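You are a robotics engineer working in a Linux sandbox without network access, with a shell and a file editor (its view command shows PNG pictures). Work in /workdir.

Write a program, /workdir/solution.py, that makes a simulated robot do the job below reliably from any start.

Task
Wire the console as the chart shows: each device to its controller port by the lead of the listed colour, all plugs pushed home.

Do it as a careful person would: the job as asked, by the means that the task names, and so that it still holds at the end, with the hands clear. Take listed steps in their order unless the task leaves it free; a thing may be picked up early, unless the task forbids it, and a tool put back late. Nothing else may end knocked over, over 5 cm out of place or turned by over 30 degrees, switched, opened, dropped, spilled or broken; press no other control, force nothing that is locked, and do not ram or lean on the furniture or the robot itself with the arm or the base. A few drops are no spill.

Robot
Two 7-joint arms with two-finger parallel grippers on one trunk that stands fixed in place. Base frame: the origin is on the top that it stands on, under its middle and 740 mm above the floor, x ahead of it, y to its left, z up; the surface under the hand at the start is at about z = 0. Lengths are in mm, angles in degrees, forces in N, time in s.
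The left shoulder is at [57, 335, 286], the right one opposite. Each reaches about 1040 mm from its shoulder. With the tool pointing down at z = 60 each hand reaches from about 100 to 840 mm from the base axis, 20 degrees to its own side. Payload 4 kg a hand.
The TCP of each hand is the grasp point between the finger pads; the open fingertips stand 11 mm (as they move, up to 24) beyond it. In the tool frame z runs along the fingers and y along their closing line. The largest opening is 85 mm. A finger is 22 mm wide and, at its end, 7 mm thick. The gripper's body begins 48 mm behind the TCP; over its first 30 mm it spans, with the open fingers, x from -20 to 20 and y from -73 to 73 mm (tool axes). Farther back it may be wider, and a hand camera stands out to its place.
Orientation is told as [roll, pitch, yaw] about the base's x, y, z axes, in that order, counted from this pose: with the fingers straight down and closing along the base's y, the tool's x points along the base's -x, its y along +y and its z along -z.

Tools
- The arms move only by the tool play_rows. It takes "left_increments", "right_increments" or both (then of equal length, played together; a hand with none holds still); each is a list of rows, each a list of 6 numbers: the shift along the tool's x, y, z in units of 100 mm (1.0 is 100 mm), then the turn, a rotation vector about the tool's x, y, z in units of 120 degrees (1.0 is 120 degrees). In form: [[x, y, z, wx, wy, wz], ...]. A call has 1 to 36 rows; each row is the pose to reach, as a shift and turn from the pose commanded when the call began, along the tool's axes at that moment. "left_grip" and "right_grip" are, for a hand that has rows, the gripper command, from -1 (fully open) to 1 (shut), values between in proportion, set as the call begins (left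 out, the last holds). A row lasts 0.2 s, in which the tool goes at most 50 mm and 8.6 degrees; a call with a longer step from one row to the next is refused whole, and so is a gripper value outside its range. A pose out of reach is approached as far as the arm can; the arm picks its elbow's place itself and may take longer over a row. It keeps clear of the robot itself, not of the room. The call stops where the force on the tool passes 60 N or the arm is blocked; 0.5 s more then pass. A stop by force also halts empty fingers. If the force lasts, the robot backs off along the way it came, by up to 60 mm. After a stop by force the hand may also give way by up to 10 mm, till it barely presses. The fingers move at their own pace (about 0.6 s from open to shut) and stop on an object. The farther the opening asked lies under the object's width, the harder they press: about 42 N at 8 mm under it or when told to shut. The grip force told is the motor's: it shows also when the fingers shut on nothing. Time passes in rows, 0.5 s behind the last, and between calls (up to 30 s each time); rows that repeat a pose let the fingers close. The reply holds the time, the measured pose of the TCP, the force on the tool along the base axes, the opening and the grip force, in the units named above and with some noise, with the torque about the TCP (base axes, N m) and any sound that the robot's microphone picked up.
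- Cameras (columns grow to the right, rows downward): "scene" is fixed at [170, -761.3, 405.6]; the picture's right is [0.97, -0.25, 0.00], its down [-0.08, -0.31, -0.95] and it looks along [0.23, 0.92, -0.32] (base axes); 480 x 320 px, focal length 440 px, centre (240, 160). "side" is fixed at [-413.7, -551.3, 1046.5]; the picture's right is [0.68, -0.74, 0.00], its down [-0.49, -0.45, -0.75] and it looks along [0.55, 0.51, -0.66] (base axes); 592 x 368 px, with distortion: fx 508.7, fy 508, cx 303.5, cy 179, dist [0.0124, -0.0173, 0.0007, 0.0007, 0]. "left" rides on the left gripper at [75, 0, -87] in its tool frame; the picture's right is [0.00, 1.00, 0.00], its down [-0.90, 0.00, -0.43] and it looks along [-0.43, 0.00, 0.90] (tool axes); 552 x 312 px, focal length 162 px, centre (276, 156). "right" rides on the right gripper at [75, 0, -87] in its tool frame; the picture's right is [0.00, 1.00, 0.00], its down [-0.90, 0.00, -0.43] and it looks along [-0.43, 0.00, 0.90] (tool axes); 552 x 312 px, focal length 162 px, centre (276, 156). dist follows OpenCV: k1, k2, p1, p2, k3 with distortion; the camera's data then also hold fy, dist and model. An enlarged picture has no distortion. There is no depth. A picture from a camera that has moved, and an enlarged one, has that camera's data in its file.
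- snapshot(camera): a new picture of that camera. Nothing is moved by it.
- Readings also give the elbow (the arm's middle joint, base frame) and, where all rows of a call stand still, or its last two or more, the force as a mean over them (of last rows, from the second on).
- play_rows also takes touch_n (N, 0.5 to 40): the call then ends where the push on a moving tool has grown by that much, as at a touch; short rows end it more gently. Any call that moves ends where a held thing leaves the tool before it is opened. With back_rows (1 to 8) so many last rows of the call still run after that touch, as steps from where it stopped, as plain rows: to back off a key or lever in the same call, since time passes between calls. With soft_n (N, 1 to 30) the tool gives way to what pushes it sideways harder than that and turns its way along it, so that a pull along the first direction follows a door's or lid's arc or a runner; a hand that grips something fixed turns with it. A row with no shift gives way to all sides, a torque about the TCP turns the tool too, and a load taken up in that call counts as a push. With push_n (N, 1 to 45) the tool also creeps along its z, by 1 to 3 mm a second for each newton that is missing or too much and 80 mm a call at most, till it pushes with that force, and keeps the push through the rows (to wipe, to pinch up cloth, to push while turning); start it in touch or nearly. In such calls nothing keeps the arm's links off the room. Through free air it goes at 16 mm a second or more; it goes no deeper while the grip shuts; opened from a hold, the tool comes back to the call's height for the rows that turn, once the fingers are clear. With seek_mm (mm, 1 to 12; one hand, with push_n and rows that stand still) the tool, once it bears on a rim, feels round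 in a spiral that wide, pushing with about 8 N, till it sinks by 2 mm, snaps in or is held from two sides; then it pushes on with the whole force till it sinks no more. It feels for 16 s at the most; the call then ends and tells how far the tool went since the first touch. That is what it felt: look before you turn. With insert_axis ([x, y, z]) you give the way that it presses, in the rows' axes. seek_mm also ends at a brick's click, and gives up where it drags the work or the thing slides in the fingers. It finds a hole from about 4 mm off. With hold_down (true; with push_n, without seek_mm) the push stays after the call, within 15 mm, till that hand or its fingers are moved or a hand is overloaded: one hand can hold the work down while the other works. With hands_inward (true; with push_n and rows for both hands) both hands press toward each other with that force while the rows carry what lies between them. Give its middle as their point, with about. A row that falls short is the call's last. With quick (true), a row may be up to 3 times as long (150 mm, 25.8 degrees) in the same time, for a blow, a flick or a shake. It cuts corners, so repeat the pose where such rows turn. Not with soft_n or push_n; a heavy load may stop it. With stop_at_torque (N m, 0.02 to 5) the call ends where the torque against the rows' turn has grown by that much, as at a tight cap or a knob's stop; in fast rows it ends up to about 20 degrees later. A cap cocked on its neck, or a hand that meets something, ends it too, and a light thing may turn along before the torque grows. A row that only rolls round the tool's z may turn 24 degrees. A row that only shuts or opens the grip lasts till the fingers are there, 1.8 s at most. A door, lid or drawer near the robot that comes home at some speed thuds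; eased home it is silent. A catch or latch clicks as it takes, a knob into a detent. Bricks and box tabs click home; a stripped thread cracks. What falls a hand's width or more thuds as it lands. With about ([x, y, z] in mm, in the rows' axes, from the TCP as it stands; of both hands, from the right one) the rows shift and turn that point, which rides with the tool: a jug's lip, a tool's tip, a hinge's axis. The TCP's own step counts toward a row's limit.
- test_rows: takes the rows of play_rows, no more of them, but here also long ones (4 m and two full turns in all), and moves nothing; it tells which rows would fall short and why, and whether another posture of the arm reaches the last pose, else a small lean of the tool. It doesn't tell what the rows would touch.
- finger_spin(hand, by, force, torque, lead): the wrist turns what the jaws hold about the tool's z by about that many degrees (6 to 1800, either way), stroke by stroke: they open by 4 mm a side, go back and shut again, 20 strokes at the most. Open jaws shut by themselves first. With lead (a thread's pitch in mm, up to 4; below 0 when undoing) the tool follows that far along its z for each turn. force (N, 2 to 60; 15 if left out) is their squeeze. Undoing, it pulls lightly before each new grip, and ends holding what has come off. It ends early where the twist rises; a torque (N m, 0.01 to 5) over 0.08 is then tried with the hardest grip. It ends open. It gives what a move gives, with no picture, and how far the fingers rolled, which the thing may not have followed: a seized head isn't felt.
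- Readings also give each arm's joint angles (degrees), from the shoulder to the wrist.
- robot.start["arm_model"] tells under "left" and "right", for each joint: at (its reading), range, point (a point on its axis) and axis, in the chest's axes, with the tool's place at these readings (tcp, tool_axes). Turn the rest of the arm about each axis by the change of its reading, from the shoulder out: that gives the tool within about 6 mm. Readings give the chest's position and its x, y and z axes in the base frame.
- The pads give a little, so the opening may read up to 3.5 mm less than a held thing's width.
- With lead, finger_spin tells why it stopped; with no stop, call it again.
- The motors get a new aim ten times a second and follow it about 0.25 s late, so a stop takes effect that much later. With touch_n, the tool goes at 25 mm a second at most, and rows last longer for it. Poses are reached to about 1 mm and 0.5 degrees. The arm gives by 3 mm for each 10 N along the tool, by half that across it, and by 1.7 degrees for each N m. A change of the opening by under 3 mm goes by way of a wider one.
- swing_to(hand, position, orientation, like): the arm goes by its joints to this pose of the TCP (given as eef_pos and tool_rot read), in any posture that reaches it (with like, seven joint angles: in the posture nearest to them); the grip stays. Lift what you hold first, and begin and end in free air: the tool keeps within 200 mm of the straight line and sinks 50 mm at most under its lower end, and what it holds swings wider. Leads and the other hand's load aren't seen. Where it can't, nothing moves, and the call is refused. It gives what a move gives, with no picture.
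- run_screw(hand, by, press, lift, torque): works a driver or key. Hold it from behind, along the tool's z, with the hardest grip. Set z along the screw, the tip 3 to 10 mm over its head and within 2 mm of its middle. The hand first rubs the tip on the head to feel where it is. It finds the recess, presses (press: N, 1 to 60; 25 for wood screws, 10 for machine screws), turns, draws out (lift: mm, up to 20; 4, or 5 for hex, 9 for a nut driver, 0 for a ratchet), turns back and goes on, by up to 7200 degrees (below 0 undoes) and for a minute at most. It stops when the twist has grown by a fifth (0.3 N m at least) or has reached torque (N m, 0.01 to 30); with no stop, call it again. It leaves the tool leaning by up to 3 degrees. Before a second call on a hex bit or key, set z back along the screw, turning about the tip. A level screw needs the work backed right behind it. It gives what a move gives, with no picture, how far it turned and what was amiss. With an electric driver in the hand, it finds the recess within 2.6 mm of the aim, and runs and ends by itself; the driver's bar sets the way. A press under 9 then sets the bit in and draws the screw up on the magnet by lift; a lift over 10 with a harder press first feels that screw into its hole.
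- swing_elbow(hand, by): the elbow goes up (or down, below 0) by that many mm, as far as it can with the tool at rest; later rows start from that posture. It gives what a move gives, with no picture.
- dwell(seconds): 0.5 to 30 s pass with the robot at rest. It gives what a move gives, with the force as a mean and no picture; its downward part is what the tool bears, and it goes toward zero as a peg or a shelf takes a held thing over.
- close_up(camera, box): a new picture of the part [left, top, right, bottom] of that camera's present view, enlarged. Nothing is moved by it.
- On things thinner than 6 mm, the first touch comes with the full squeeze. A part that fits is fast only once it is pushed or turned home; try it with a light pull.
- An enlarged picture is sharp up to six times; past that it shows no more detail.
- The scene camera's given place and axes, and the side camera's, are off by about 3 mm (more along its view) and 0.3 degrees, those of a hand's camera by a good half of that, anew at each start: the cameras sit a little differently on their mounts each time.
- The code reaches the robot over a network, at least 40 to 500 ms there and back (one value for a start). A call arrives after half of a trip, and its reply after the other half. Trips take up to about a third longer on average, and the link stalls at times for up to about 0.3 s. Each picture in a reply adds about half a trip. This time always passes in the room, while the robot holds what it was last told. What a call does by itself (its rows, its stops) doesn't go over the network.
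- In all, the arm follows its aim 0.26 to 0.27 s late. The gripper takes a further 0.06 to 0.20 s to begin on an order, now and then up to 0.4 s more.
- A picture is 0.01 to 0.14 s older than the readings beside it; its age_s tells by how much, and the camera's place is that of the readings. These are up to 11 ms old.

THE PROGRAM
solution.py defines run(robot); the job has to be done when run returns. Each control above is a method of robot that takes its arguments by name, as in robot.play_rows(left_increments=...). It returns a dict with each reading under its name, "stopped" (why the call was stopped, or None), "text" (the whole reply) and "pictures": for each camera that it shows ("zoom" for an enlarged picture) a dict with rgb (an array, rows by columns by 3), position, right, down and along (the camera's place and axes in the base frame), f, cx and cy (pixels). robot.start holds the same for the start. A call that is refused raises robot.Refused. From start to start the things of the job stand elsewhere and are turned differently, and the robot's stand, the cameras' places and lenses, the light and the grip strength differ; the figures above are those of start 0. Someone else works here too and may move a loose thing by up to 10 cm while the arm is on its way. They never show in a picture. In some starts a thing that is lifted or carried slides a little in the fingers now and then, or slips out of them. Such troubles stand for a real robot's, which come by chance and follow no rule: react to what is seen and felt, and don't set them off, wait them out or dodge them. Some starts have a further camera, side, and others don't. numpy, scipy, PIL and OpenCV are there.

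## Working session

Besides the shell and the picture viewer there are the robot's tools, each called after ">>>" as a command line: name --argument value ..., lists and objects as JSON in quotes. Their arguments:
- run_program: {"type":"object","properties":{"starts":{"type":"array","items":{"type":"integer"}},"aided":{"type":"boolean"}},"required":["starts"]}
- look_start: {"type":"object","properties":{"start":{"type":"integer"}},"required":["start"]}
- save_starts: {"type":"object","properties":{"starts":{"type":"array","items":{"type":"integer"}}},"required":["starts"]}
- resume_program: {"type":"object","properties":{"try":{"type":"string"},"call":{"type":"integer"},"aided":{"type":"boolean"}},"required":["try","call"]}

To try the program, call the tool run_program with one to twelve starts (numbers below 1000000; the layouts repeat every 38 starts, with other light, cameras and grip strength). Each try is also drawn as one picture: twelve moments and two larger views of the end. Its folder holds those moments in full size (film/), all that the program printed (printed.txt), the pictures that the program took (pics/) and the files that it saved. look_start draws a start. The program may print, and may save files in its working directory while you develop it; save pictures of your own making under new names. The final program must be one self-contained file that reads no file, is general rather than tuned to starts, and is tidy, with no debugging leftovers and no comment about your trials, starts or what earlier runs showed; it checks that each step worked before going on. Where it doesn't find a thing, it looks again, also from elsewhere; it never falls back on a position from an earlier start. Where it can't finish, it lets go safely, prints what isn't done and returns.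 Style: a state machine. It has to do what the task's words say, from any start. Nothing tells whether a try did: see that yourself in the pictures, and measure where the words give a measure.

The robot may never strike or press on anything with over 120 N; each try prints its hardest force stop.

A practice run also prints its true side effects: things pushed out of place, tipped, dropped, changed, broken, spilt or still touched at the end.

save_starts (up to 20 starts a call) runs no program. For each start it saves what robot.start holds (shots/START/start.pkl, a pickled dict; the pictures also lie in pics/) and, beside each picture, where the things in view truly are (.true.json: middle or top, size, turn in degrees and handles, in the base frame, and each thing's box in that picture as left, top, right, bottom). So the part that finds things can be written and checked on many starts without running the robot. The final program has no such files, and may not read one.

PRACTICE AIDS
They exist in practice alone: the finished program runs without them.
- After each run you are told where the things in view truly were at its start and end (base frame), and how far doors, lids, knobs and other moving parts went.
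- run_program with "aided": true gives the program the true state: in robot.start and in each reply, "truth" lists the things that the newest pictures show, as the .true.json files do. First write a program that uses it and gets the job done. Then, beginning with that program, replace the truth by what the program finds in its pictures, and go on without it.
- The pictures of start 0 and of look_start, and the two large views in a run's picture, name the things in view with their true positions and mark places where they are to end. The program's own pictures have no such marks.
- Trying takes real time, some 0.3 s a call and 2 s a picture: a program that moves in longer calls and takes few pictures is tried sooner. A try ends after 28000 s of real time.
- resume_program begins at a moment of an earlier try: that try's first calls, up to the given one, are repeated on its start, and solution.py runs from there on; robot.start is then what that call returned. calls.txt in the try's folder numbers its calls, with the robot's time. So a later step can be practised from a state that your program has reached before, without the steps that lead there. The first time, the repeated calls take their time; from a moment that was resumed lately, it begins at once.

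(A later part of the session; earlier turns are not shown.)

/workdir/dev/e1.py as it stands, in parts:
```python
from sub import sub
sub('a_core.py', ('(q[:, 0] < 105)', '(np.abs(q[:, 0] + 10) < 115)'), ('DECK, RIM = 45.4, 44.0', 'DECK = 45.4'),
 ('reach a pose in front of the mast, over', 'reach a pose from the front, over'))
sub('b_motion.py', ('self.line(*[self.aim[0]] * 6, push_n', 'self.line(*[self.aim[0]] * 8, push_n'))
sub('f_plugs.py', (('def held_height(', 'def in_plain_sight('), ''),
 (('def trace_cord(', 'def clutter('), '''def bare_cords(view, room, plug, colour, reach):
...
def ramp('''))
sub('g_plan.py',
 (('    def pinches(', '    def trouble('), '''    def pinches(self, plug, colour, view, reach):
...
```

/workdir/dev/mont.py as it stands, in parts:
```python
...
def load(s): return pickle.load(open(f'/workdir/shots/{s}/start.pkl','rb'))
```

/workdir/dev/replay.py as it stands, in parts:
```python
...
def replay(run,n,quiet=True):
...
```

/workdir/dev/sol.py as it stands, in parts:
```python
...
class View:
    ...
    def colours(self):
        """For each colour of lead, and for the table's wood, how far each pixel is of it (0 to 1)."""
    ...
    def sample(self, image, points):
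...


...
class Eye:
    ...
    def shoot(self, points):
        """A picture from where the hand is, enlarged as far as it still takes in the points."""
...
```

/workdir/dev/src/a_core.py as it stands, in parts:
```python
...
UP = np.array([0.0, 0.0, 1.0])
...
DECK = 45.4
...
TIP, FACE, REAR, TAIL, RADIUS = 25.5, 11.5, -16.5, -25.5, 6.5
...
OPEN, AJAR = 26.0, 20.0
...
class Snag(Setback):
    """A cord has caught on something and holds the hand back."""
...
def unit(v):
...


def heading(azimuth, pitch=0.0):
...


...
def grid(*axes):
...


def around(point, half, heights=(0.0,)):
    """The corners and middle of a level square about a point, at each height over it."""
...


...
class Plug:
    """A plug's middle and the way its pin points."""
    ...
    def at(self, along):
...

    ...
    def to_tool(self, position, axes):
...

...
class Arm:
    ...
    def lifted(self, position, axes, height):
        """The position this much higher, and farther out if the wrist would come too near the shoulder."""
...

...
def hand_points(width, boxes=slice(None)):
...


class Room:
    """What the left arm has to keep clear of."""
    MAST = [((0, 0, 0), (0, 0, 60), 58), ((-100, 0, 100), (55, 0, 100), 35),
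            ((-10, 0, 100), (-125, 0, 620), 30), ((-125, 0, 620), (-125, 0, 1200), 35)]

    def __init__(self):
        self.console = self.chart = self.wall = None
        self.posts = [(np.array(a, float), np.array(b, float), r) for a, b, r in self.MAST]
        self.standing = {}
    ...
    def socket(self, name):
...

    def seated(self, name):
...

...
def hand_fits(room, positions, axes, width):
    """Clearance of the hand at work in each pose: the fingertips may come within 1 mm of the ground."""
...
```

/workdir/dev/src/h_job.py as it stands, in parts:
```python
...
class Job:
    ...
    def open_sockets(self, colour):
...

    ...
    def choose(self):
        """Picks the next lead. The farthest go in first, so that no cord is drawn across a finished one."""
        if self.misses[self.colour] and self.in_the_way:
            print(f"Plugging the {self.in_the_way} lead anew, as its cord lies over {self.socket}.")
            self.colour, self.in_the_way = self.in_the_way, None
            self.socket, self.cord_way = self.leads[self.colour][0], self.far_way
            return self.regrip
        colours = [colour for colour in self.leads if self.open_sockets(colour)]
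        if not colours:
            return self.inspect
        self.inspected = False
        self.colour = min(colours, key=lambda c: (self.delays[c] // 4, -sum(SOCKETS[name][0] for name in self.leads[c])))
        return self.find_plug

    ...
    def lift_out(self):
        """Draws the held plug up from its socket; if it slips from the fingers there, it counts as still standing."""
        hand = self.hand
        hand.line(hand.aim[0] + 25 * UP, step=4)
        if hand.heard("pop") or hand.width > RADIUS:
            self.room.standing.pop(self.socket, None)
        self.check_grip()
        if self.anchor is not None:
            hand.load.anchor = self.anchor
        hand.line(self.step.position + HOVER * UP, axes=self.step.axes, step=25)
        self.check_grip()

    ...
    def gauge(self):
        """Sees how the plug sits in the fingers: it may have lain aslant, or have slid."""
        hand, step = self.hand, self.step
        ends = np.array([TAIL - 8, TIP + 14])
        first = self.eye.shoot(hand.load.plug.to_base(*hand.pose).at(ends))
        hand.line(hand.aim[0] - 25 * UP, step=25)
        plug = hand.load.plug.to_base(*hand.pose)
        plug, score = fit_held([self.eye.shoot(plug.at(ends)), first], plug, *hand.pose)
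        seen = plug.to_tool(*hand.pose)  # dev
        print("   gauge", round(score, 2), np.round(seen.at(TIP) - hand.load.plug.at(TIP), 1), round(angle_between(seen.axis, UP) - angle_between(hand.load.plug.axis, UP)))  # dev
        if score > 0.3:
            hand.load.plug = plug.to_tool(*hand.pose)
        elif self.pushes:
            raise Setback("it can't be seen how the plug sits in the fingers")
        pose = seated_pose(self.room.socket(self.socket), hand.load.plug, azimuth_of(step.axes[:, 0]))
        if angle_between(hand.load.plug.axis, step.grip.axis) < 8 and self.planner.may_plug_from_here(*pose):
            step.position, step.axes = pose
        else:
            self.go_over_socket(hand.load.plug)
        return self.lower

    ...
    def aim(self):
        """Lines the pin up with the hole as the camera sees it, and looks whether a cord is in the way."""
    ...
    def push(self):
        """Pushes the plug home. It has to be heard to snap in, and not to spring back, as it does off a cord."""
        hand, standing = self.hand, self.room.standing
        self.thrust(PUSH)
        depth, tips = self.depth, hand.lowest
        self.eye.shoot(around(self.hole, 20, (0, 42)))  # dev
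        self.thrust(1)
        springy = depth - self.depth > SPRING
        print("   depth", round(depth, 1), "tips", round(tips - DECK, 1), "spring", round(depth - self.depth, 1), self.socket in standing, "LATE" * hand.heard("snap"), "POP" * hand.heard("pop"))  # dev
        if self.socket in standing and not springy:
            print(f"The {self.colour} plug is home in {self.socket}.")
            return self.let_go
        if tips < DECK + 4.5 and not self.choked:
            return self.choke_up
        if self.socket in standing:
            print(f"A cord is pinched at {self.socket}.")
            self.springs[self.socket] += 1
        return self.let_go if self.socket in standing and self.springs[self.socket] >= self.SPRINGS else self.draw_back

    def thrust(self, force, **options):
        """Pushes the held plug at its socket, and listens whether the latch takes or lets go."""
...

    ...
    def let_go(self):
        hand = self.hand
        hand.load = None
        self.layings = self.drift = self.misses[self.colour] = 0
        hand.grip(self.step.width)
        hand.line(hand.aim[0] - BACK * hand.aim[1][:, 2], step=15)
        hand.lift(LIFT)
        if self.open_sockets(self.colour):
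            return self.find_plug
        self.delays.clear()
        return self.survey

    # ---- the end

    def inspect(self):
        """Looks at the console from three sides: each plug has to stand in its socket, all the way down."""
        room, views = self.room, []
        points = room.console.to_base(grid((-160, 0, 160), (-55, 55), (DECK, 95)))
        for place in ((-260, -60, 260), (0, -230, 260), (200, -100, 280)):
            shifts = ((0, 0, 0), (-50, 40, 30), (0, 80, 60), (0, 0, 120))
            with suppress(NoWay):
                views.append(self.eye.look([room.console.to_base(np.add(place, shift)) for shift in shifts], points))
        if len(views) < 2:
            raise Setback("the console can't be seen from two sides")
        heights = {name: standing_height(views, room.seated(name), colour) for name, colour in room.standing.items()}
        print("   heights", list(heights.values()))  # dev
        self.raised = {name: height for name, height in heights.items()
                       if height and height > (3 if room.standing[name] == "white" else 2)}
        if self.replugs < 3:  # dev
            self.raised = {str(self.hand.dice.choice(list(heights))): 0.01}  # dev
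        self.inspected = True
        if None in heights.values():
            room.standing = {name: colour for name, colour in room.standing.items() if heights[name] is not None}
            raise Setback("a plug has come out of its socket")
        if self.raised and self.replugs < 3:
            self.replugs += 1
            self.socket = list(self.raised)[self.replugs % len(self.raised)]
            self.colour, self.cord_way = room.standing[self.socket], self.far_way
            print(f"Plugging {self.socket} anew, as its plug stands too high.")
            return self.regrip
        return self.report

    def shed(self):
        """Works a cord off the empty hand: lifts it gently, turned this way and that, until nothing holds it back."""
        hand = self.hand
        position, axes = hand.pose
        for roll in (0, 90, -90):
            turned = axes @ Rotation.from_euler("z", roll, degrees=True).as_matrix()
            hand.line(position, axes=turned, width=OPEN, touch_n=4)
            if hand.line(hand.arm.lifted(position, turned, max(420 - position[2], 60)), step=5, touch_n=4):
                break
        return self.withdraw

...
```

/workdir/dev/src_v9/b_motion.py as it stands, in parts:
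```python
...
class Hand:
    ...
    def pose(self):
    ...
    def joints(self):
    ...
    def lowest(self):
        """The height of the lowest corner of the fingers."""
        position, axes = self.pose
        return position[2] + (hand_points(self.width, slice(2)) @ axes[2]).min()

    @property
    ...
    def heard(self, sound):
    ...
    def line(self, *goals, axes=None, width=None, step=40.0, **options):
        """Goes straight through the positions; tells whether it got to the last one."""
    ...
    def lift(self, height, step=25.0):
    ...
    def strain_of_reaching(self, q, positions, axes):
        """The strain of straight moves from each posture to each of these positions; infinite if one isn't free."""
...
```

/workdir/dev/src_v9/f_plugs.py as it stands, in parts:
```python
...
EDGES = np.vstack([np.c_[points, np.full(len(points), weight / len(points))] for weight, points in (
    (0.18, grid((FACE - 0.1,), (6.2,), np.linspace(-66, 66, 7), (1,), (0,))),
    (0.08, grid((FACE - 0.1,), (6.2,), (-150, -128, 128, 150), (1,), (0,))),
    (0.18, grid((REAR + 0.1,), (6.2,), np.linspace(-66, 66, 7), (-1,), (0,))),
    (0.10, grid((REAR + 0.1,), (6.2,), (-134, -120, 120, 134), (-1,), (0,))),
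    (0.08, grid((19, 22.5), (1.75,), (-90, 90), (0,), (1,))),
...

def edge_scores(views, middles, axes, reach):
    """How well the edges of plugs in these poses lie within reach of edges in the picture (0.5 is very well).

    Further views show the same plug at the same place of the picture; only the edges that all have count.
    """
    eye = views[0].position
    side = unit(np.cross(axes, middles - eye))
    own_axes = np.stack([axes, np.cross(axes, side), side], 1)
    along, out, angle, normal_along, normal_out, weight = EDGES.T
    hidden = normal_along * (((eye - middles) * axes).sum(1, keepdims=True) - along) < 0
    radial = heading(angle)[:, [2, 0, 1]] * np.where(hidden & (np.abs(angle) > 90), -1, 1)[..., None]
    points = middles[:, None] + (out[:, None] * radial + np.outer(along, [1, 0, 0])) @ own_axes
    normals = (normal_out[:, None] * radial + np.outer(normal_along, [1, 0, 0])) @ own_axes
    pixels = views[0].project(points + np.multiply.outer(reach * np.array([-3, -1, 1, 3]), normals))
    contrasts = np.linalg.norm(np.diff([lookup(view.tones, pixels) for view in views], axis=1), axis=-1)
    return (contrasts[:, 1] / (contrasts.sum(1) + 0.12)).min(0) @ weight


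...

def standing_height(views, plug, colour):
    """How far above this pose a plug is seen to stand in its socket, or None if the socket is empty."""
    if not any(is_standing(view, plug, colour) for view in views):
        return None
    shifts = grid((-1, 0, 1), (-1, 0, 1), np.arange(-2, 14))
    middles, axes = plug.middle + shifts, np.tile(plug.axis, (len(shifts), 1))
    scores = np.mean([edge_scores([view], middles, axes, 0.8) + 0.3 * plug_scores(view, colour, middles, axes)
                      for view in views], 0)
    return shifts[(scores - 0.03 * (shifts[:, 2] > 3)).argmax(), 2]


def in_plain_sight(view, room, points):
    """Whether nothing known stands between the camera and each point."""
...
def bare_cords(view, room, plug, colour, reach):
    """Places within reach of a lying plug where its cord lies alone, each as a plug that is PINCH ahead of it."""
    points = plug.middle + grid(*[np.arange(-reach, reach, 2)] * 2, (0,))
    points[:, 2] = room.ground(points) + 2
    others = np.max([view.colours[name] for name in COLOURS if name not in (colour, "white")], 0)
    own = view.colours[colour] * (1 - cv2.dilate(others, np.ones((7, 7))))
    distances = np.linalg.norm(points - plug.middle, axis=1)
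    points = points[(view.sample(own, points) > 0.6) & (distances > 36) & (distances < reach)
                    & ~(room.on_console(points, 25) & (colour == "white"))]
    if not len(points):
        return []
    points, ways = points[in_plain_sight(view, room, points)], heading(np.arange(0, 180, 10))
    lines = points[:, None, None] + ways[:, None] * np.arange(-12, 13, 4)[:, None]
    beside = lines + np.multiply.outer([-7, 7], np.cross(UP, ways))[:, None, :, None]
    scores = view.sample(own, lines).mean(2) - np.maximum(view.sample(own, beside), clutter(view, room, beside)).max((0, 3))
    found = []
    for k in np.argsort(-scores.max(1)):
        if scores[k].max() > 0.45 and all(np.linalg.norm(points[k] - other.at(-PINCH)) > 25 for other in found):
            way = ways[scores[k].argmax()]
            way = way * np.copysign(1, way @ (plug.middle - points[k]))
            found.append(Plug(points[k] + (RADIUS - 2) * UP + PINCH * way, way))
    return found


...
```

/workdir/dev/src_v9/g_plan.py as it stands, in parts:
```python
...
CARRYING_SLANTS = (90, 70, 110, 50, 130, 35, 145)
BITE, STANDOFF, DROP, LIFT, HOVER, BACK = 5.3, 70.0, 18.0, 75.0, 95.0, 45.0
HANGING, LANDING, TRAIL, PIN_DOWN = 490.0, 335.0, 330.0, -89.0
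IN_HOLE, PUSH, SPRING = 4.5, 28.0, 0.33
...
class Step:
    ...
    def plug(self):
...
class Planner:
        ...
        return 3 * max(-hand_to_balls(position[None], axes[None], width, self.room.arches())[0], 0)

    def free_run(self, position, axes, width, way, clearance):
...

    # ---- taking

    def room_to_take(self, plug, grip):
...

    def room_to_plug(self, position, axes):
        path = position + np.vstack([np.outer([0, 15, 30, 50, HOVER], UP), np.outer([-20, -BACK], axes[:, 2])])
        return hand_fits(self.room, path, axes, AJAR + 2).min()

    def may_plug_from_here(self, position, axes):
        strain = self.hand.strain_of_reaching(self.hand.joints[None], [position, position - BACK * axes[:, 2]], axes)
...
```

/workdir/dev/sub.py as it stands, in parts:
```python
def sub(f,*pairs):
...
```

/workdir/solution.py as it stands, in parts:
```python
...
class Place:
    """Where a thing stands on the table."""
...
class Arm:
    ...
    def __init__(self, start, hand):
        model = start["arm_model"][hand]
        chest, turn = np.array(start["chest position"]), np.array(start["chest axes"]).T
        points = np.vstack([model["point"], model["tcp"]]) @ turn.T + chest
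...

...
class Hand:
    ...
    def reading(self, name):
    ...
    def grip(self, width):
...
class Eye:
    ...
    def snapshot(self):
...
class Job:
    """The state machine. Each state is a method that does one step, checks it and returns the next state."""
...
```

```bash
cd /workdir/dev; cat at.py; grep -n "" ../runs/022_start62/printed.txt | grep -A14 -B12 "\[301\]" | cut -c1-200; sed -n 1,5p ../runs/022_start62/calls.txt; ls ../runs/022_start62/film; cat wrap.py
```

```text
# at.py RUNSTART:n,n ... : the program's picture at (or first after) my call number n; fN = film frame
import sys,pickle
from lib import *
I=[];N=[];cols=3;W=552;C={}
for a in sys.argv[1:]:
    if a.startswith('cols='): cols=int(a[5:]); continue
    if a.startswith('w='): W=int(a[2:]); continue
    r,ns=a.split(':'); r=r if 'start' in r else r.replace('_','_start')
    L=C.get(r) or C.setdefault(r,readlog(r))
    for n in ns.split(','):
        if n[0]=='f':
            F=pickle.load(open(f'/workdir/runs/{r}/film.pkl','rb')); lo,hi=map(int,n[1:].split('-'))
            P=[(k,cv2.imdecode(j,-1)) for k,j in F if lo<=k<=hi]
        else:
            lo,hi=map(int,n.split('-')) if '-' in n else (int(n),10**6)
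            P=[(k,list(L[k][2]['pictures'].values())[0]['rgb']) for k in range(lo,min(hi+1,len(L))) if L[k][2].get('pictures')]
            if '-' not in n: P=P[:1]
        for k,i in P: I.append(cv2.resize(i,(W,int(W*i.shape[0]/i.shape[1])),interpolation=cv2.INTER_AREA)); N.append(f'{r[9:]}:{k}')
mont(I,cols,'/workdir/view/a.png',N)
401:   over {}
402:   ring {}
403:   [295] t=709.0 (1) play_ l [342.4, 172.3, 90.9] F [0.1, 0.9, -1.2] w 12.7 q [9, 54, -11, 87, -8, 86, -19]
404:   [296] t=710.7 (2) play_ l [341.8, 171.9, 85.4] F [-0.2, 0.2, -0.4] w 12.7 q [9, 55, -11, 87, -8, 85, -19] stopped in row 5 (left hand): the force on the tool changed by as much as was asked; th
405:   feel 2.1
406:   [297] t=712.9 (3) play_ l [341.7, 171.6, 79.0] F [-1.3, -0.9, 2.2] w 12.7 q [9, 56, -11, 87, -8, 85, -19]
407:   thrust 6 8.3 [-0.6 -0.2]
408:   [298] t=715.2 (4) play_ l [342.0, 171.4, 69.8] F [-0.6, 1.3, 28.9] w 12.7 q [9, 58, -11, 86, -8, 85, -18] heard: snap
409:   [299] close_up
410:   [300] t=717.7 (4) play_ l [341.6, 171.4, 70.1] F [-2.2, -0.4, 0.2] w 12.7 q [9, 57, -11, 87, -8, 84, -18]
411:   depth 17.2 tips 0.7 spring -0.0 True  
412:The blue plug is home in IN 1.
413:   [301] t=719.0 (2) play_ l [342.1, 172.0, 70.0] F [0.9, 0.1, 0.7] w 22.4 q [9, 56, -11, 87, -8, 83, -18]
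414:   [302] t=720.2 (2) play_ l [376.7, 174.2, 98.7] F [-0.8, -0.8, -1.0] w 22.4 q [8, 56, -10, 79, -8, 91, -19]
415:   [303] t=721.5 (2) play_ l [375.2, 174.1, 173.1] F [-2.1, -0.3, -0.3] w 22.4 q [8, 49, -11, 78, -9, 99, -21]
416:   [304] t=729.6 (20) swing l [384.3, 416.5, 232.6] F [-0.6, -0.6, -0.1] w 22.4 q [27, 19, 54, 106, -12, 71, -149]
417:   [305] close_up
418:   [306] snapshot
419:   found [(-313.0, -212.0, 6.0, -179)]
420:   [307] t=740.6 (4) swing l [306.6, 416.6, 97.8] F [-0.2, -0.1, 0.4] w 22.4 q [-14, 28, 19, 122, -19, 52, -4]
421:Taking blue at [-313. -212.] slant 110 cost 79 False 
422:   [308] close_up
423:   near 0.98 [ 0.  -1.2] 2.0
424:   [309] t=743.8 (1) play_ l [309.9, 419.3, 45.5] F [-0.6, 0.6, 0.0] w 26.4 q [-16, 36, 16, 123, -22, 44, 1]
425:   [310] t=745.9 (1) play_ l [310.6, 419.4, 28.4] F [0.9, 0.0, 0.0] w 26.4 q [-17, 39, 15, 123, -23, 41, 3]
426:   [311] t=747.1 (1) play_ l [310.6, 419.4, 28.3] F [0.1, 1.4, 0.2] w 13.2 q [-17, 39, 15, 123, -24, 41, 3]
427:   [312] t=748.4 (2) play_ l [311.7, 418.2, 104.5] F [-0.2, -0.1, 0.6] w 13.2 q [-13, 28, 19, 120, -18, 54, -4]
1 1.5 s play_rows
2 4.7 s swing_to
3 6.3 s play_rows
4 15.5 s swing_to
5 15.6 s close_up
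00_0s.png
01_64s.png
02_103s.png
03_168s.png
04_271s.png
05_429s.png
06_607s.png
07_857s.png
08_1064s.png
09_1323s.png
10_1545s.png
11_1856s.png


# ======== DEV RECORDER
import pickle as _pk, time as _tm, traceback as _tb
class _Rec:
    def __init__(s, robot):
        s.r = robot; s.start = robot.start; s.Refused = robot.Refused; s.log = [('start', {}, s._slim(robot.start), 0)]; s.n = 0; s.film = []
        s.cam = 'side' if 'side' in s.start['pictures'] else 'scene'; p = s.start['pictures'][s.cam]
        l = (grid((130, 520), (-250, 330), (0, 260)) - p['position']) @ np.column_stack([p[k] for k in ('right', 'down', 'along')]); px = [p['cx'], p['cy']] + p['f'] * l[:, :2] / l[:, 2:]
        sz = p['rgb'].shape[1::-1]; s.box = np.clip([px.min(0), px.max(0)], 0, sz).ravel().tolist()
    def _slim(s, o):
        o = dict(o); o['pictures'] = {k: {**v, 'rgb': cv2.imencode('.png', v['rgb'])[1]} for k, v in o.get('pictures', {}).items()}; return o
    def __getattr__(s, name):
        def f(**kw):
            t = _tm.time(); s.n += 1
            try: o = getattr(s.r, name)(**kw)
            except s.r.Refused as e:
                print(f'   [{s.n}] {name} REFUSED', e); s.log.append((name, kw, {'refused': str(e)}, 0)); raise
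            s.log.append((name, kw, s._slim(o), _tm.time() - t))
            if 'left_eef_pos' in o:
                h = 'right' if kw.get('hand') == 'right' or 'right_increments' in kw else 'left'
                ex = [l[:150] for l in o['text'].split('\n') if not l.startswith(('time_s', 'left_', 'right_', 'chest', 'left joints', 'right joints'))]
                print(f'   [{s.n}] t={o["time_s"]} ({_tm.time()-t:.0f}) {name[:5]} {h[0]}', o[h + '_eef_pos'], 'F', o[h + '_force'], 'w', o[h + '_grip_width'], 'q', np.round(o[h + '_joint angles']).astype(int).tolist(), *ex)
                if name == 'swing_to' and h == 'left' and o['left_grip_width'] < 15:
                    z = s.r.close_up(camera=s.cam, box=s.box); s.film.append((s.n, cv2.imencode('.jpg', z['pictures']['zoom']['rgb'])[1])); s.log[-1][2]['film_truth'] = z.get('truth')
            else: print(f'   [{s.n}] {name}')
            return o
        return f
_run = run
def run(robot):
    r = _Rec(robot); t = _tm.time()
    try: _run(r)
    except Exception: print(_tb.format_exc())
    _pk.dump(r.log, open('log.pkl', 'wb'))
    _pk.dump(r.film, open('film.pkl', 'wb'))
    print(' ' * 4000 + 'real %.0f s' % (_tm.time() - t))
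```

```bash
cd /workdir/dev; python3 at.py 022_62:280-306,f270-330 cols=3 w=520; awk '{print $1,$2,$4}' ../runs/022_start62/calls.txt | awk '$2>700 && $2<745' | tr '\n' ';'; sed -n 385,402p ../runs/022_start62/printed.txt | cut -c1-160
```

```text
331 706.4 play_rows;332 707.6 play_rows;333 707.8 close_up;334 709.0 play_rows;335 710.7 play_rows;336 712.9 play_rows;337 715.2 play_rows;338 715.4 close_up;339 717.7 play_rows;340 719.0 play_rows;341 720.2 play_rows;342 721.5 play_rows;343 729.6 swing_to;344 729.7 close_up;345 729.9 snapshot;346 740.6 swing_to;347 740.8 close_up;348 743.8 play_rows;   [283] close_up
   [284] t=688.1 (1) play_ l [340.7, 171.4, 143.4] F [0.2, 0.9, -0.1] w 12.7 q [8, 50, -12, 86, -9, 92, -20]
   [285] close_up
   gauge 0.53 [-0.4 -0.1  1.7] 0
   [286] t=693.0 (3) play_ l [341.5, 172.0, 124.7] F [-0.2, 0.3, -0.8] w 12.7 q [8, 51, -12, 87, -8, 90, -20]
   [287] t=694.9 (2) play_ l [342.5, 172.4, 94.6] F [0.5, 0.4, -0.2] w 12.7 q [8, 54, -12, 87, -8, 86, -19]
   [288] close_up
   over {'yellow': 0.11}
   ring {}
   [289] t=696.0 (1) play_ l [348.8, 171.9, 94.2] F [0.4, -0.3, -0.4] w 12.7 q [8, 55, -12, 85, -8, 87, -19]
   [290] t=697.9 (2) play_ l [349.5, 171.6, 86.9] F [-0.6, 0.4, 1.3] w 12.7 q [9, 56, -12, 85, -8, 87, -19] stopped in row 5 (left hand): the force on the tool 
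   [291] t=698.8 (1) play_ l [349.7, 172.6, 86.9] F [0.0, -0.5, 0.7] w 12.7 q [8, 56, -12, 85, -8, 87, -19]
   [292] t=706.4 (11) play_ l [342.6, 171.9, 87.4] F [0.6, 0.1, 0.4] w 12.7 q [9, 55, -11, 87, -8, 86, -19]
   swept False
   [293] t=707.6 (1) play_ l [342.5, 172.3, 94.1] F [0.0, 0.1, 0.2] w 12.7 q [8, 54, -11, 87, -8, 86, -19]
   [294] close_up
   over {}
   ring {}
```

View /workdir/view/a.png

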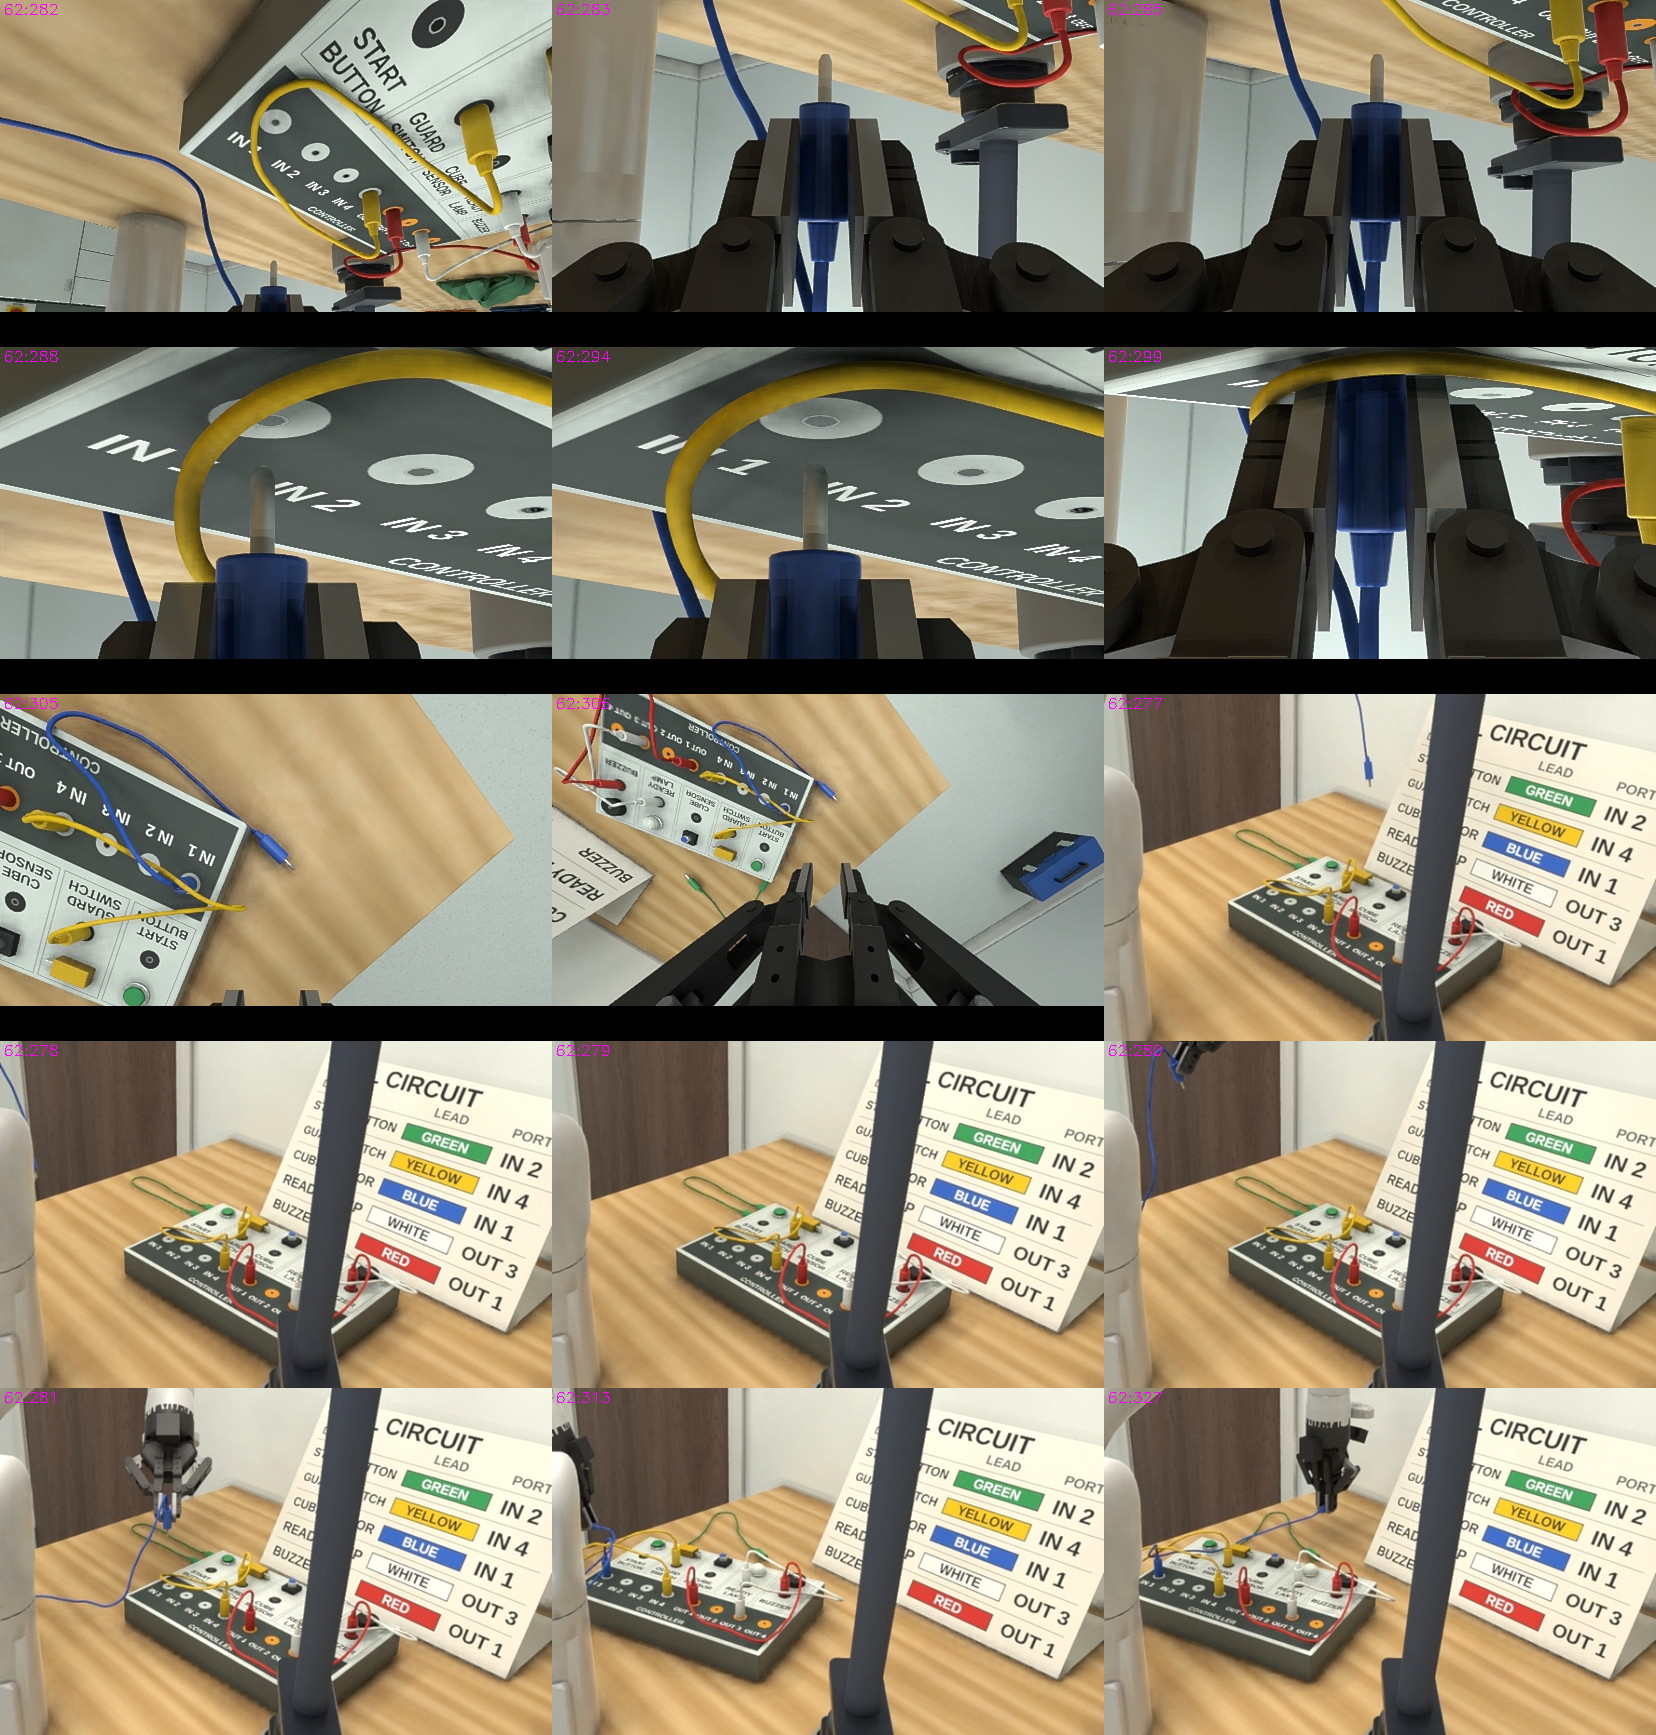

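```bash
cd /workdir/dev; cat build.sh; cat x_aim.py | head -40; cat replay.py | head -60; diff src/h_job.py src_v9/h_job.py
```

```text
#!/bin/bash
# build.sh [wrap.py]: with arguments, a dev build (keeps the lines marked '# dev'); without, the final program
cd /workdir/dev
cat src/*.py > sol.py
if [ $# = 0 ]; then grep -v '# dev$' sol.py > ../solution.py; else cp sol.py ../solution.py; fi
for f in "$@"; do cat $f >> ../solution.py; done
python3 -m py_compile ../solution.py; rm -rf ../__pycache__
import sys,pickle,types,glob,io,contextlib,numpy as np,cv2
import replay as RP
out=[]
def grab(run):
    d=f'/workdir/runs/{run}'
    L=pickle.load(open(d+'/log.pkl','rb'))
    for _,kw,o,t in L:
        for p in o.get('pictures',{}).values(): p['rgb']=cv2.imdecode(p['rgb'],-1)
    M=types.ModuleType('old'); sys.modules['old']=M
    exec(open(d+'/solution.py').read().split('# ======== DEV')[0],M.__dict__)
    class R:
        class Refused(Exception): pass
        start=L[0][2]; i=0
        def __getattr__(s,name):
            def f(**kw):
                s.i+=1
                if s.i>=len(L) or L[s.i][0]!=name: raise RP.Stop()
                if 'refused' in L[s.i][2]: raise s.Refused(L[s.i][2]['refused'])
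                return L[s.i][2]
            return f
    r=R(); job=M.Job(r); fr=M.find_rings
    def spy(view,console,names,reach):
        f=fr(view,console,names,reach)
        if sys._getframe(1).f_code.co_name=='aim':
            pic=dict(list(L[r.i][2]['pictures'].values())[0])
            out.append(dict(run=run,n=r.i,pic=pic,mount=job.eye.mount,white=job.eye.white,console=(console.x,console.y,console.yaw),name=names[0],found=bool(f),colour=job.colour))
        return f
    M.find_rings=spy
    try:
        with contextlib.redirect_stdout(io.StringIO()): job.run()
    except (RP.Stop,TypeError): pass
    print(run,r.i,len(L),len(out),flush=True)
for run in sys.argv[2:]: grab(run)
pickle.dump(out,open(sys.argv[1],'wb'))
# replay(run, n): runs that try's own solution.py against its log up to call n; returns (module, job)
import pickle,glob,types,sys,io,contextlib
import numpy as np, cv2
class Stop(BaseException): pass
def replay(run,n,quiet=True):
    d=glob.glob(f'/workdir/runs/{run}')[0]
    L=pickle.load(open(d+'/log.pkl','rb'))
    for _,kw,o,t in L:
        for p in o.get('pictures',{}).values(): p['rgb']=cv2.imdecode(p['rgb'],-1)
    M=types.ModuleType('old'); sys.modules['old']=M
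    exec(open(d+'/solution.py').read().split('# ======== DEV')[0],M.__dict__)
    class R:
        class Refused(Exception): pass
        start=L[0][2]; i=0
        def __getattr__(s,name):
            def f(**kw):
                s.i+=1
                if s.i>n or s.i>=len(L): raise Stop()
                assert L[s.i][0]==name,(s.i,L[s.i][0],name)
                if 'refused' in L[s.i][2]: raise s.Refused(L[s.i][2]['refused'])
                return L[s.i][2]
            return f
    job=M.Job(R())
    try:
        with contextlib.redirect_stdout(io.StringIO() if quiet else sys.stdout): job.run()
    except Stop: pass
    return M,job,L
20c20
<         self.setbacks = self.pushes = self.sweeps = self.layings = self.replugs = self.drift = 0
---
>         self.setbacks = self.pushes = self.sweeps = self.layings = self.presses = self.drift = 0
286c286,287
<         return self.draw_back if self.raised.pop(self.socket, None) else self.pull_out
---
>         self.hole, self.choked = self.room.socket(self.socket), False
>         return self.push if self.raised.pop(self.socket, None) else self.pull_out
299,300d299
<         if self.anchor is not None:
<             hand.load.anchor = self.anchor
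570,573c569
<         self.raised = {name: height for name, height in heights.items()
<                        if height and height > (3 if room.standing[name] == "white" else 2)}
<         if self.replugs < 3:  # dev
<             self.raised = {str(self.hand.dice.choice(list(heights))): 0.01}  # dev
---
>         self.raised = {name: height for name, height in heights.items() if height and height > 3}
578,580c574,576
<         if self.raised and self.replugs < 3:
<             self.replugs += 1
<             self.socket = list(self.raised)[self.replugs % len(self.raised)]
---
>         if self.raised and self.presses < 3:
>             self.presses += 1
>             self.socket = list(self.raised)[self.presses % len(self.raised)]
582d577
<             print(f"Plugging {self.socket} anew, as its plug stands too high.")
```

```bash
cd /workdir/dev; cat sub.py; cat > e_tmp.py <<'E'
from sub import sub
sub('f_plugs.py',
 ('def edge_scores(views, middles, axes, reach):','def edge_scores(views, middles, axes, reach, edges=EDGES):'),
 ('normal_along, normal_out, weight = EDGES.T','normal_along, normal_out, weight = edges.T'),
 ('''def standing_height(views''','''def stands_proud(view, plug, colour):
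    """Whether a picture from close beside it shows the top of a plug to be higher than in this pose."""
    if colour != "white" and view.sample(view.colours[colour], plug.at(REAR + np.array([3, 6, 9]))).mean() < 0.3:
        return False
    shifts = grid(np.arange(-1.5, 1.6, 0.5), np.arange(-2, 7, 0.25))
    middles = plug.middle + shifts @ [unit(np.cross(UP, plug.middle - view.position)), UP]
    scores = edge_scores([view], middles, np.tile(plug.axis, (len(shifts), 1)), 0.4, EDGES[EDGES[:, 0] < 0])
    print("   proud", shifts[scores.argmax(), 1], round(scores.max(), 3), round(scores[shifts[:, 1] < 0.8].max(), 3))  # dev
    return scores.max() > max(0.19, scores[shifts[:, 1] < 0.8].max() + 0.007)


def standing_height(views'''),
 ('''    if not len(points):
        return []
    points, ways = points[in_plain_sight(view, room, points)], heading(np.arange(0, 180, 10))
''','''    points = points[in_plain_sight(view, room, points)] if len(points) else points
    if not len(points):
        return []
    ways = heading(np.arange(0, 180, 10))
'''))
sub('g_plan.py',
 ('''    def room_to_plug(self, position, axes):
        path = position + np.vstack([np.outer([0, 15, 30, 50, HOVER], UP), np.outer([-20, -BACK], axes[:, 2])])
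''','''    def room_to_plug(self, position, axes):
        """The hand's clearance at a socket; fingertips that come out too low will stop on the deck."""
        position = position + np.clip(DECK + 1.5 - lowest_tip(position, axes, AJAR + 2), 0, 7) * UP
        path = position + np.vstack([np.outer([0, 15, 30, 50, HOVER], UP), np.outer([-20, -BACK], axes[:, 2])])
'''),
 ('''    # ---- taking
''','''    def headroom(self, height):
        """The highest point, up to about this height, to which the hand can be lifted straight."""
        hand, (position, axes) = self.hand, self.hand.aim
        for rise in np.arange(height - position[2], LIFT, -40):
            path = np.linspace(position, hand.arm.lifted(position, axes, rise), 4)[1:]
            if (hand_fits(self.room, path, axes, OPEN).min() > 5
                    and np.isfinite(hand.strain_of_reaching(hand.joints[None], path, axes)[0])):
                return path[-1]
        return hand.arm.lifted(position, axes, LIFT)

    # ---- taking
'''))
sub('a_core.py',
 ('''class Room:''','''def lowest_tip(position, axes, width):
    """The height of the lowest corner of the fingers."""
    return position[2] + (hand_points(width, slice(2)) @ axes[2]).min()


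class Room:'''))
sub('b_motion.py',
 ('''        """The height of the lowest corner of the fingers."""
        position, axes = self.pose
        return position[2] + (hand_points(self.width, slice(2)) @ axes[2]).min()
''','''        return lowest_tip(*self.pose, self.width)
'''))
sub('h_job.py',
 ('self.replugs = self.drift','self.presses = self.drift'),
 ('''        return self.draw_back if self.raised.pop(self.socket, None) else self.pull_out
''','''        self.hole, self.choked = self.room.socket(self.socket), False
        return self.push if self.raised.pop(self.socket, None) else self.pull_out
'''),
 ('''        elif self.pushes:
''','''        elif self.pushes > 1:
'''),
 (('''        """Pushes the plug home. It''','''        if tips < DECK + 4.5'''),
 '''        """Pushes the plug home. It has to be heard to snap in, and neither spring back nor stand proud, as on a cord."""
        hand, standing = self.hand, self.room.standing
        self.thrust(PUSH)
        depth, tips = self.depth, hand.lowest
        self.thrust(1)
        view = self.eye.shoot(around(self.hole, 20, (0, 42)))
        proud = stands_proud(view, Plug(self.hole + FACE * UP, -UP), self.colour)
        print("   depth", round(depth, 1), "tips", round(tips - DECK, 1), "spring", round(depth - self.depth, 1), self.socket in standing, "LATE" * hand.heard("snap"), "POP" * hand.heard("pop"), "PROUD" * int(proud))  # dev
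        if self.socket in standing and depth - self.depth < SPRING and not proud:
            print(f"The {self.colour} plug is home in {self.socket}.")
            return self.let_go
'''),
 ('''        hand = self.hand
        hand.line(hand.aim[0] + 25 * UP, step=4)
''','''        hand = self.hand
        if self.socket in self.room.standing:
            hand.load.plug = self.room.seated(self.socket).to_tool(*hand.pose)
        hand.line(hand.aim[0] + 25 * UP, step=4)
'''),
 ('''        hand.line(hand.aim[0] - BACK * hand.aim[1][:, 2], step=15)
        hand.lift(LIFT)
        if self.open_sockets(self.colour):
            return self.find_plug
        self.delays.clear()
        return self.survey
''','''        hand.line(hand.aim[0] - BACK * hand.aim[1][:, 2], step=15)
        return self.rise

    def rise(self):
        """Lifts the empty hand straight out of the cords, and feels whether one has caught on it."""
        hand, low = self.hand, self.hand.aim[0]
        if not hand.line(self.planner.headroom(CLEAR), step=12, touch_n=4) and hand.reply["stopped"]:
            hand.line((low + hand.aim[0]) / 2, step=25)
            raise Snag("a cord has caught on the hand")
        if self.open_sockets(self.colour):
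            return self.find_plug
        self.delays.clear()
        return self.survey
'''),
 (('''        self.raised = {name: height for''','''        self.inspected = True'''),
  '''        self.raised = {name: height for name, height in heights.items() if height and height > 3}
'''),
 (('''        if self.raised and self.replugs < 3:''','''            return self.regrip
        return self.report'''),
 '''        if self.raised and self.presses < 3:
            self.presses += 1
            self.socket = list(self.raised)[self.presses % len(self.raised)]
            self.colour, self.cord_way = room.standing[self.socket], self.far_way
'''),
 ('max(420 - position[2], 60)), step=5, touch_n=4)','max(420 - position[2], 60)), step=12, touch_n=4)'))
sub('g_plan.py',('BITE, STANDOFF, DROP, LIFT, HOVER, BACK = 5.3, 70.0, 18.0, 75.0, 95.0, 45.0','BITE, STANDOFF, DROP, LIFT, HOVER, BACK, CLEAR = 5.3, 70.0, 18.0, 75.0, 95.0, 45.0, 320.0'))
E
python3 e_tmp.py; ./build.sh; python3 t_lint.py; diff src/h_job.py src_v9/h_job.py | head -90
```

```text
def sub(f,*pairs):
    s=open('/workdir/dev/src/'+f).read()
    for a,b in pairs:
        if isinstance(a,tuple):
            i=s.index(a[0]); j=s.index(a[1],i) if a[1] else len(s); s=s[:i]+b+s[j:]
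        else:
            assert s.count(a)==1,(f,a,s.count(a)); s=s.replace(a,b)
    open('/workdir/dev/src/'+f,'w').write(s)
unused top set()
Setback []; NoWay []; Snag []; Place []; Plug []; Arm []; Room []; Load []; Hand []; View []; Eye []; Table []; Step []; Planner []; Job []; 
unused attrs set()
undefined top kind
undefined top first
undefined top n
undefined top name
undefined top weight
undefined top points
2131 lines; long [(538, 127), (916, 127), (1365, 127), (1441, 127)]
blank runs [] prints ['print(f"Setback in \'{state.__name__}\': {setback}.")', 'print("The chart says:", "; ".join(f"{device} to {port} by {colour}" f', 'print(f"Plugging the {self.in_the_way} lead anew, as its cord lies ove', 'print(f"Unplugging the lead, as {reason}.")', 'print(f"The {self.colour} plug is home in {self.socket}.")', 'print(f"A cord is pinched at {self.socket}.")', 'print("Not done: " + "; ".join(undone) if undone else "The console is ']
296,297d295
<         if self.socket in self.room.standing:
<             hand.load.plug = self.room.seated(self.socket).to_tool(*hand.pose)
302,303d299
<         if self.anchor is not None:
<             hand.load.anchor = self.anchor
427c423
<         elif self.pushes > 1:
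---
>         elif self.pushes:
496c492
<         """Pushes the plug home. It has to be heard to snap in, and neither spring back nor stand proud, as on a cord."""
---
>         """Pushes the plug home. It has to be heard to snap in, and not to spring back, as it does off a cord."""
499a496
>         self.eye.shoot(around(self.hole, 20, (0, 42)))  # dev
501,504c498,500
<         view = self.eye.shoot(around(self.hole, 20, (0, 42)))
<         proud = stands_proud(view, Plug(self.hole + FACE * UP, -UP), self.colour)
<         print("   depth", round(depth, 1), "tips", round(tips - DECK, 1), "spring", round(depth - self.depth, 1), self.socket in standing, "LATE" * hand.heard("snap"), "POP" * hand.heard("pop"), "PROUD" * int(proud))  # dev
<         if self.socket in standing and depth - self.depth < SPRING and not proud:
---
>         springy = depth - self.depth > SPRING
>         print("   depth", round(depth, 1), "tips", round(tips - DECK, 1), "spring", round(depth - self.depth, 1), self.socket in standing, "LATE" * hand.heard("snap"), "POP" * hand.heard("pop"))  # dev
>         if self.socket in standing and not springy:
553,560c549
<         return self.rise
< 
<     def rise(self):
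<         """Lifts the empty hand straight out of the cords, and feels whether one has caught on it."""
<         hand, low = self.hand, self.hand.aim[0]
<         if not hand.line(self.planner.headroom(CLEAR), step=12, touch_n=4) and hand.reply["stopped"]:
<             hand.line((low + hand.aim[0]) / 2, step=25)
<             raise Snag("a cord has caught on the hand")
---
>         hand.lift(LIFT)
599c588
<             if hand.line(hand.arm.lifted(position, turned, max(420 - position[2], 60)), step=12, touch_n=4):
---
>             if hand.line(hand.arm.lifted(position, turned, max(420 - position[2], 60)), step=5, touch_n=4):
```

```bash
cd /workdir/dev; cat > mk_rise.py <<'E'
import replay as RP, sys, pickle, base64
M,job,L=RP.replay('022_start62',300)
S={k:v for k,v in L[0][2].items() if k in('arm_model','chest position','chest axes')}
r=job.room
open('x_rise.py','w').write(f'''
S={S!r}
def run(robot):
    print(list(robot.start))
    robot.start={{**S,**robot.start,"pictures":{{"left":None}}}}
    j=Job(robot); h=j.hand; r=j.room
    r.console=Place({r.console.x},{r.console.y},{r.console.yaw}); r.chart=Place({r.chart.x},{r.chart.y},{r.chart.yaw}); r.wall=Place({r.wall.x},{r.wall.y},{r.wall.yaw}); r.standing={dict(r.standing)!r}
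    def show(t):
        print(t,h.pose[0],h.reading("force"),h.reply["stopped"])
        robot.snapshot(camera="left")
        robot.close_up(camera=CAM,box=BOX)
    try: p=robot.snapshot(camera="side")["pictures"]["side"]; CAM="side"
    except Exception: p=robot.snapshot(camera="scene")["pictures"]["scene"]; CAM="scene"
    l=(grid((280,420),(90,240),(30,260))-p["position"])@np.column_stack([p[k] for k in ("right","down","along")]); px=[p["cx"],p["cy"]]+p["f"]*l[:,:2]/l[:,2:]
    BOX=np.clip([px.min(0),px.max(0)],0,p["rgb"].shape[1::-1]).ravel().tolist()
    show("start")
    h.grip(22); show("open")
    h.line(h.aim[0]-BACK*h.aim[1][:,2],step=15); show("back")
    low=h.aim[0]; top=j.planner.headroom(CLEAR); print(top)
    h.line(low+75*UP,step=12,touch_n=4); show("75")
    ok=h.line(top,step=12,touch_n=4); show("top")
    if not ok:
        h.line((low+h.aim[0])/2,step=25); show("down")
        position,axes=h.pose
        for roll in (0,90,-90):
            turned=axes@Rotation.from_euler("z",roll,degrees=True).as_matrix()
            h.line(position,axes=turned,width=OPEN,touch_n=4); show("roll")
            ok=h.line(h.arm.lifted(position,turned,max(420-position[2],60)),step=12,touch_n=4); show("lift")
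            if ok: break
''')
E
python3 mk_rise.py && ./build.sh x_rise.py && tail -30 ../solution.py | cut -c1-150 | head -8
```

```text
    Job(robot).run()

S={'chest position': [0.2, 0.2, 285.9], 'chest axes': [[1.0, 0.0, 0.0], [0.0, 1.0, 0.0], [0.0, 0.0, 1.0]], 'arm_model': {'left': {'at': [108.78, -35.8
def run(robot):
    print(list(robot.start))
    robot.start={**S,**robot.start,"pictures":{"left":None}}
    j=Job(robot); h=j.hand; r=j.room
    r.console=Place(262.8210852510932,43.9850768629004,-131.23685446021548); r.chart=Place(336.1732786027585,-116.86994676005273,-134.51797702443108);
```

>>> resume_program --try "022_start62" --call 339

```text
start 62: the program ran to its end; ended at 738 s after 15 calls; force stops 0; side effects: none; picture: runs/023_start62/film.png
truly, at the start (base frame, mm): green lead middle [565.0, 205.0, 2.0]; green plug middle [470.0, 134.0, 7.0], turned -109.0 degrees; green plug middle [494.0, 109.0, 7.0], turned -50.0 degrees; yellow lead middle [407.0, 361.0, 3.0]; yellow plug middle [293.0, 329.0, 6.0], turned 113.0 degrees; yellow plug middle [306.0, 296.0, 6.0], turned 113.0 degrees; blue lead middle [620.0, 137.0, 2.0]; blue plug middle [521.0, 70.0, 7.0], turned 136.0 degrees; blue plug middle [544.0, 45.0, 7.0], turned -54.0 degrees; white lead middle [512.0, 270.0, 2.0]; white plug middle [426.0, 188.0, 7.0], turned -174.0 degrees; white plug middle [453.0, 167.0, 7.0], turned -43.0 degrees; red lead middle [441.0, 351.0, 5.0]; red plug middle [382.0, 254.0, 6.0], turned 159.0 degrees; red plug middle [409.0, 231.0, 6.0], turned 158.0 degrees; wiring console middle [263.0, 43.0, 32.0], turned -131.0 degrees
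truly, at the end (base frame, mm): green lead middle [565.0, 205.0, 2.0]; green plug middle [470.0, 134.0, 7.0], turned -109.0 degrees; green plug middle [494.0, 109.0, 7.0], turned -50.0 degrees; yellow lead middle [410.0, 294.0, 5.0]; yellow plug middle [288.0, 312.0, 7.0], turned 71.0 degrees; yellow plug middle [303.0, 277.0, 7.0], turned 100.0 degrees; blue lead middle [278.0, 251.0, 37.0]; blue plug middle [321.0, 170.0, 58.0], turned -176.0 degrees; blue plug middle [324.0, 427.0, 7.0], turned -15.0 degrees; white lead middle [137.0, -59.0, 47.0]; white plug middle [170.0, -3.0, 58.0], turned -142.0 degrees; white plug middle [141.0, 23.0, 53.0], turned -118.0 degrees; red lead middle [191.0, -157.0, 29.0]; red plug middle [212.0, -77.0, 58.0], turned -105.0 degrees; red plug middle [36.0, -174.0, 6.0], turned 102.0 degrees; wiring console middle [263.0, 43.0, 32.0], turned -131.0 degrees
truly, parts that move: door lever turns from 0 (shut) to 40 (open) degrees: -0 at the start, -0 to -0 on the way, -0 at the end
['stopped', 'text', 'time_s', 'left_eef_pos', 'left_tool_rot', 'left_force', 'left_mean force', 'left_wrist_torque', 'left_grip_width', 'left_finger_force', 'left_joint angles', 'left_elbow', 'right_eef_pos', 'right_tool_rot', 'right_force', 'right_mean force', 'right_wrist_torque', 'right_grip_width', 'right_finger_force', 'right_joint angles', 'right_elbow', "left joints allow a turn about the tool's z of", 'chest position', 'chest axes', 'pictures', 'arm_model']
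start [341.3 171.2  70. ] [-2.3  0.6  3.9] None
open [341.3 171.3  70. ] [-0.2  0.5  0. ] None
back [376.  173.6  98.9] [-0.6  0.2  0.1] None
[375.68377861 173.6646599  240.        ]
75 [376.2 174.3 173.2] [-0.3 -0.5 -0.6] None
top [376.1 174.6 240. ] [ 0.4 -0.8  0.8] None
```

```bash
cd /workdir/dev; cp -r src src_v10; ./build.sh wrap.py; cat s3.sh
```

```text
#!/bin/bash
# s3.sh RUN starts… : the notable events of each try
R=$1; shift
for s in "$@"; do f=/workdir/runs/${R}_start$s/printed.txt; echo "== $s  $(grep -m1 '   wall' $f)  detours $(grep -c 'detour 0.6' $f)/$(grep -c 'detour 1.6' $f) layings $(grep -c '   laying' $f) refused $(grep -c REFUSED $f) leant $(grep -c 'leant on' $f) thuds $(grep -c thud $f)"
awk '/^   \[[0-9]+\]/{n=$1} /Setback|pinched|Unplug|anew|Not done|wired|choked|skipped|MISSED|Traceback|CORD|False  $|POP|LATE/{print n, substr($0,1,110)} /heights/{gsub(/np.float64|[(),]|\.0/,""); print}' $f | uniq -f1 -c; done
```

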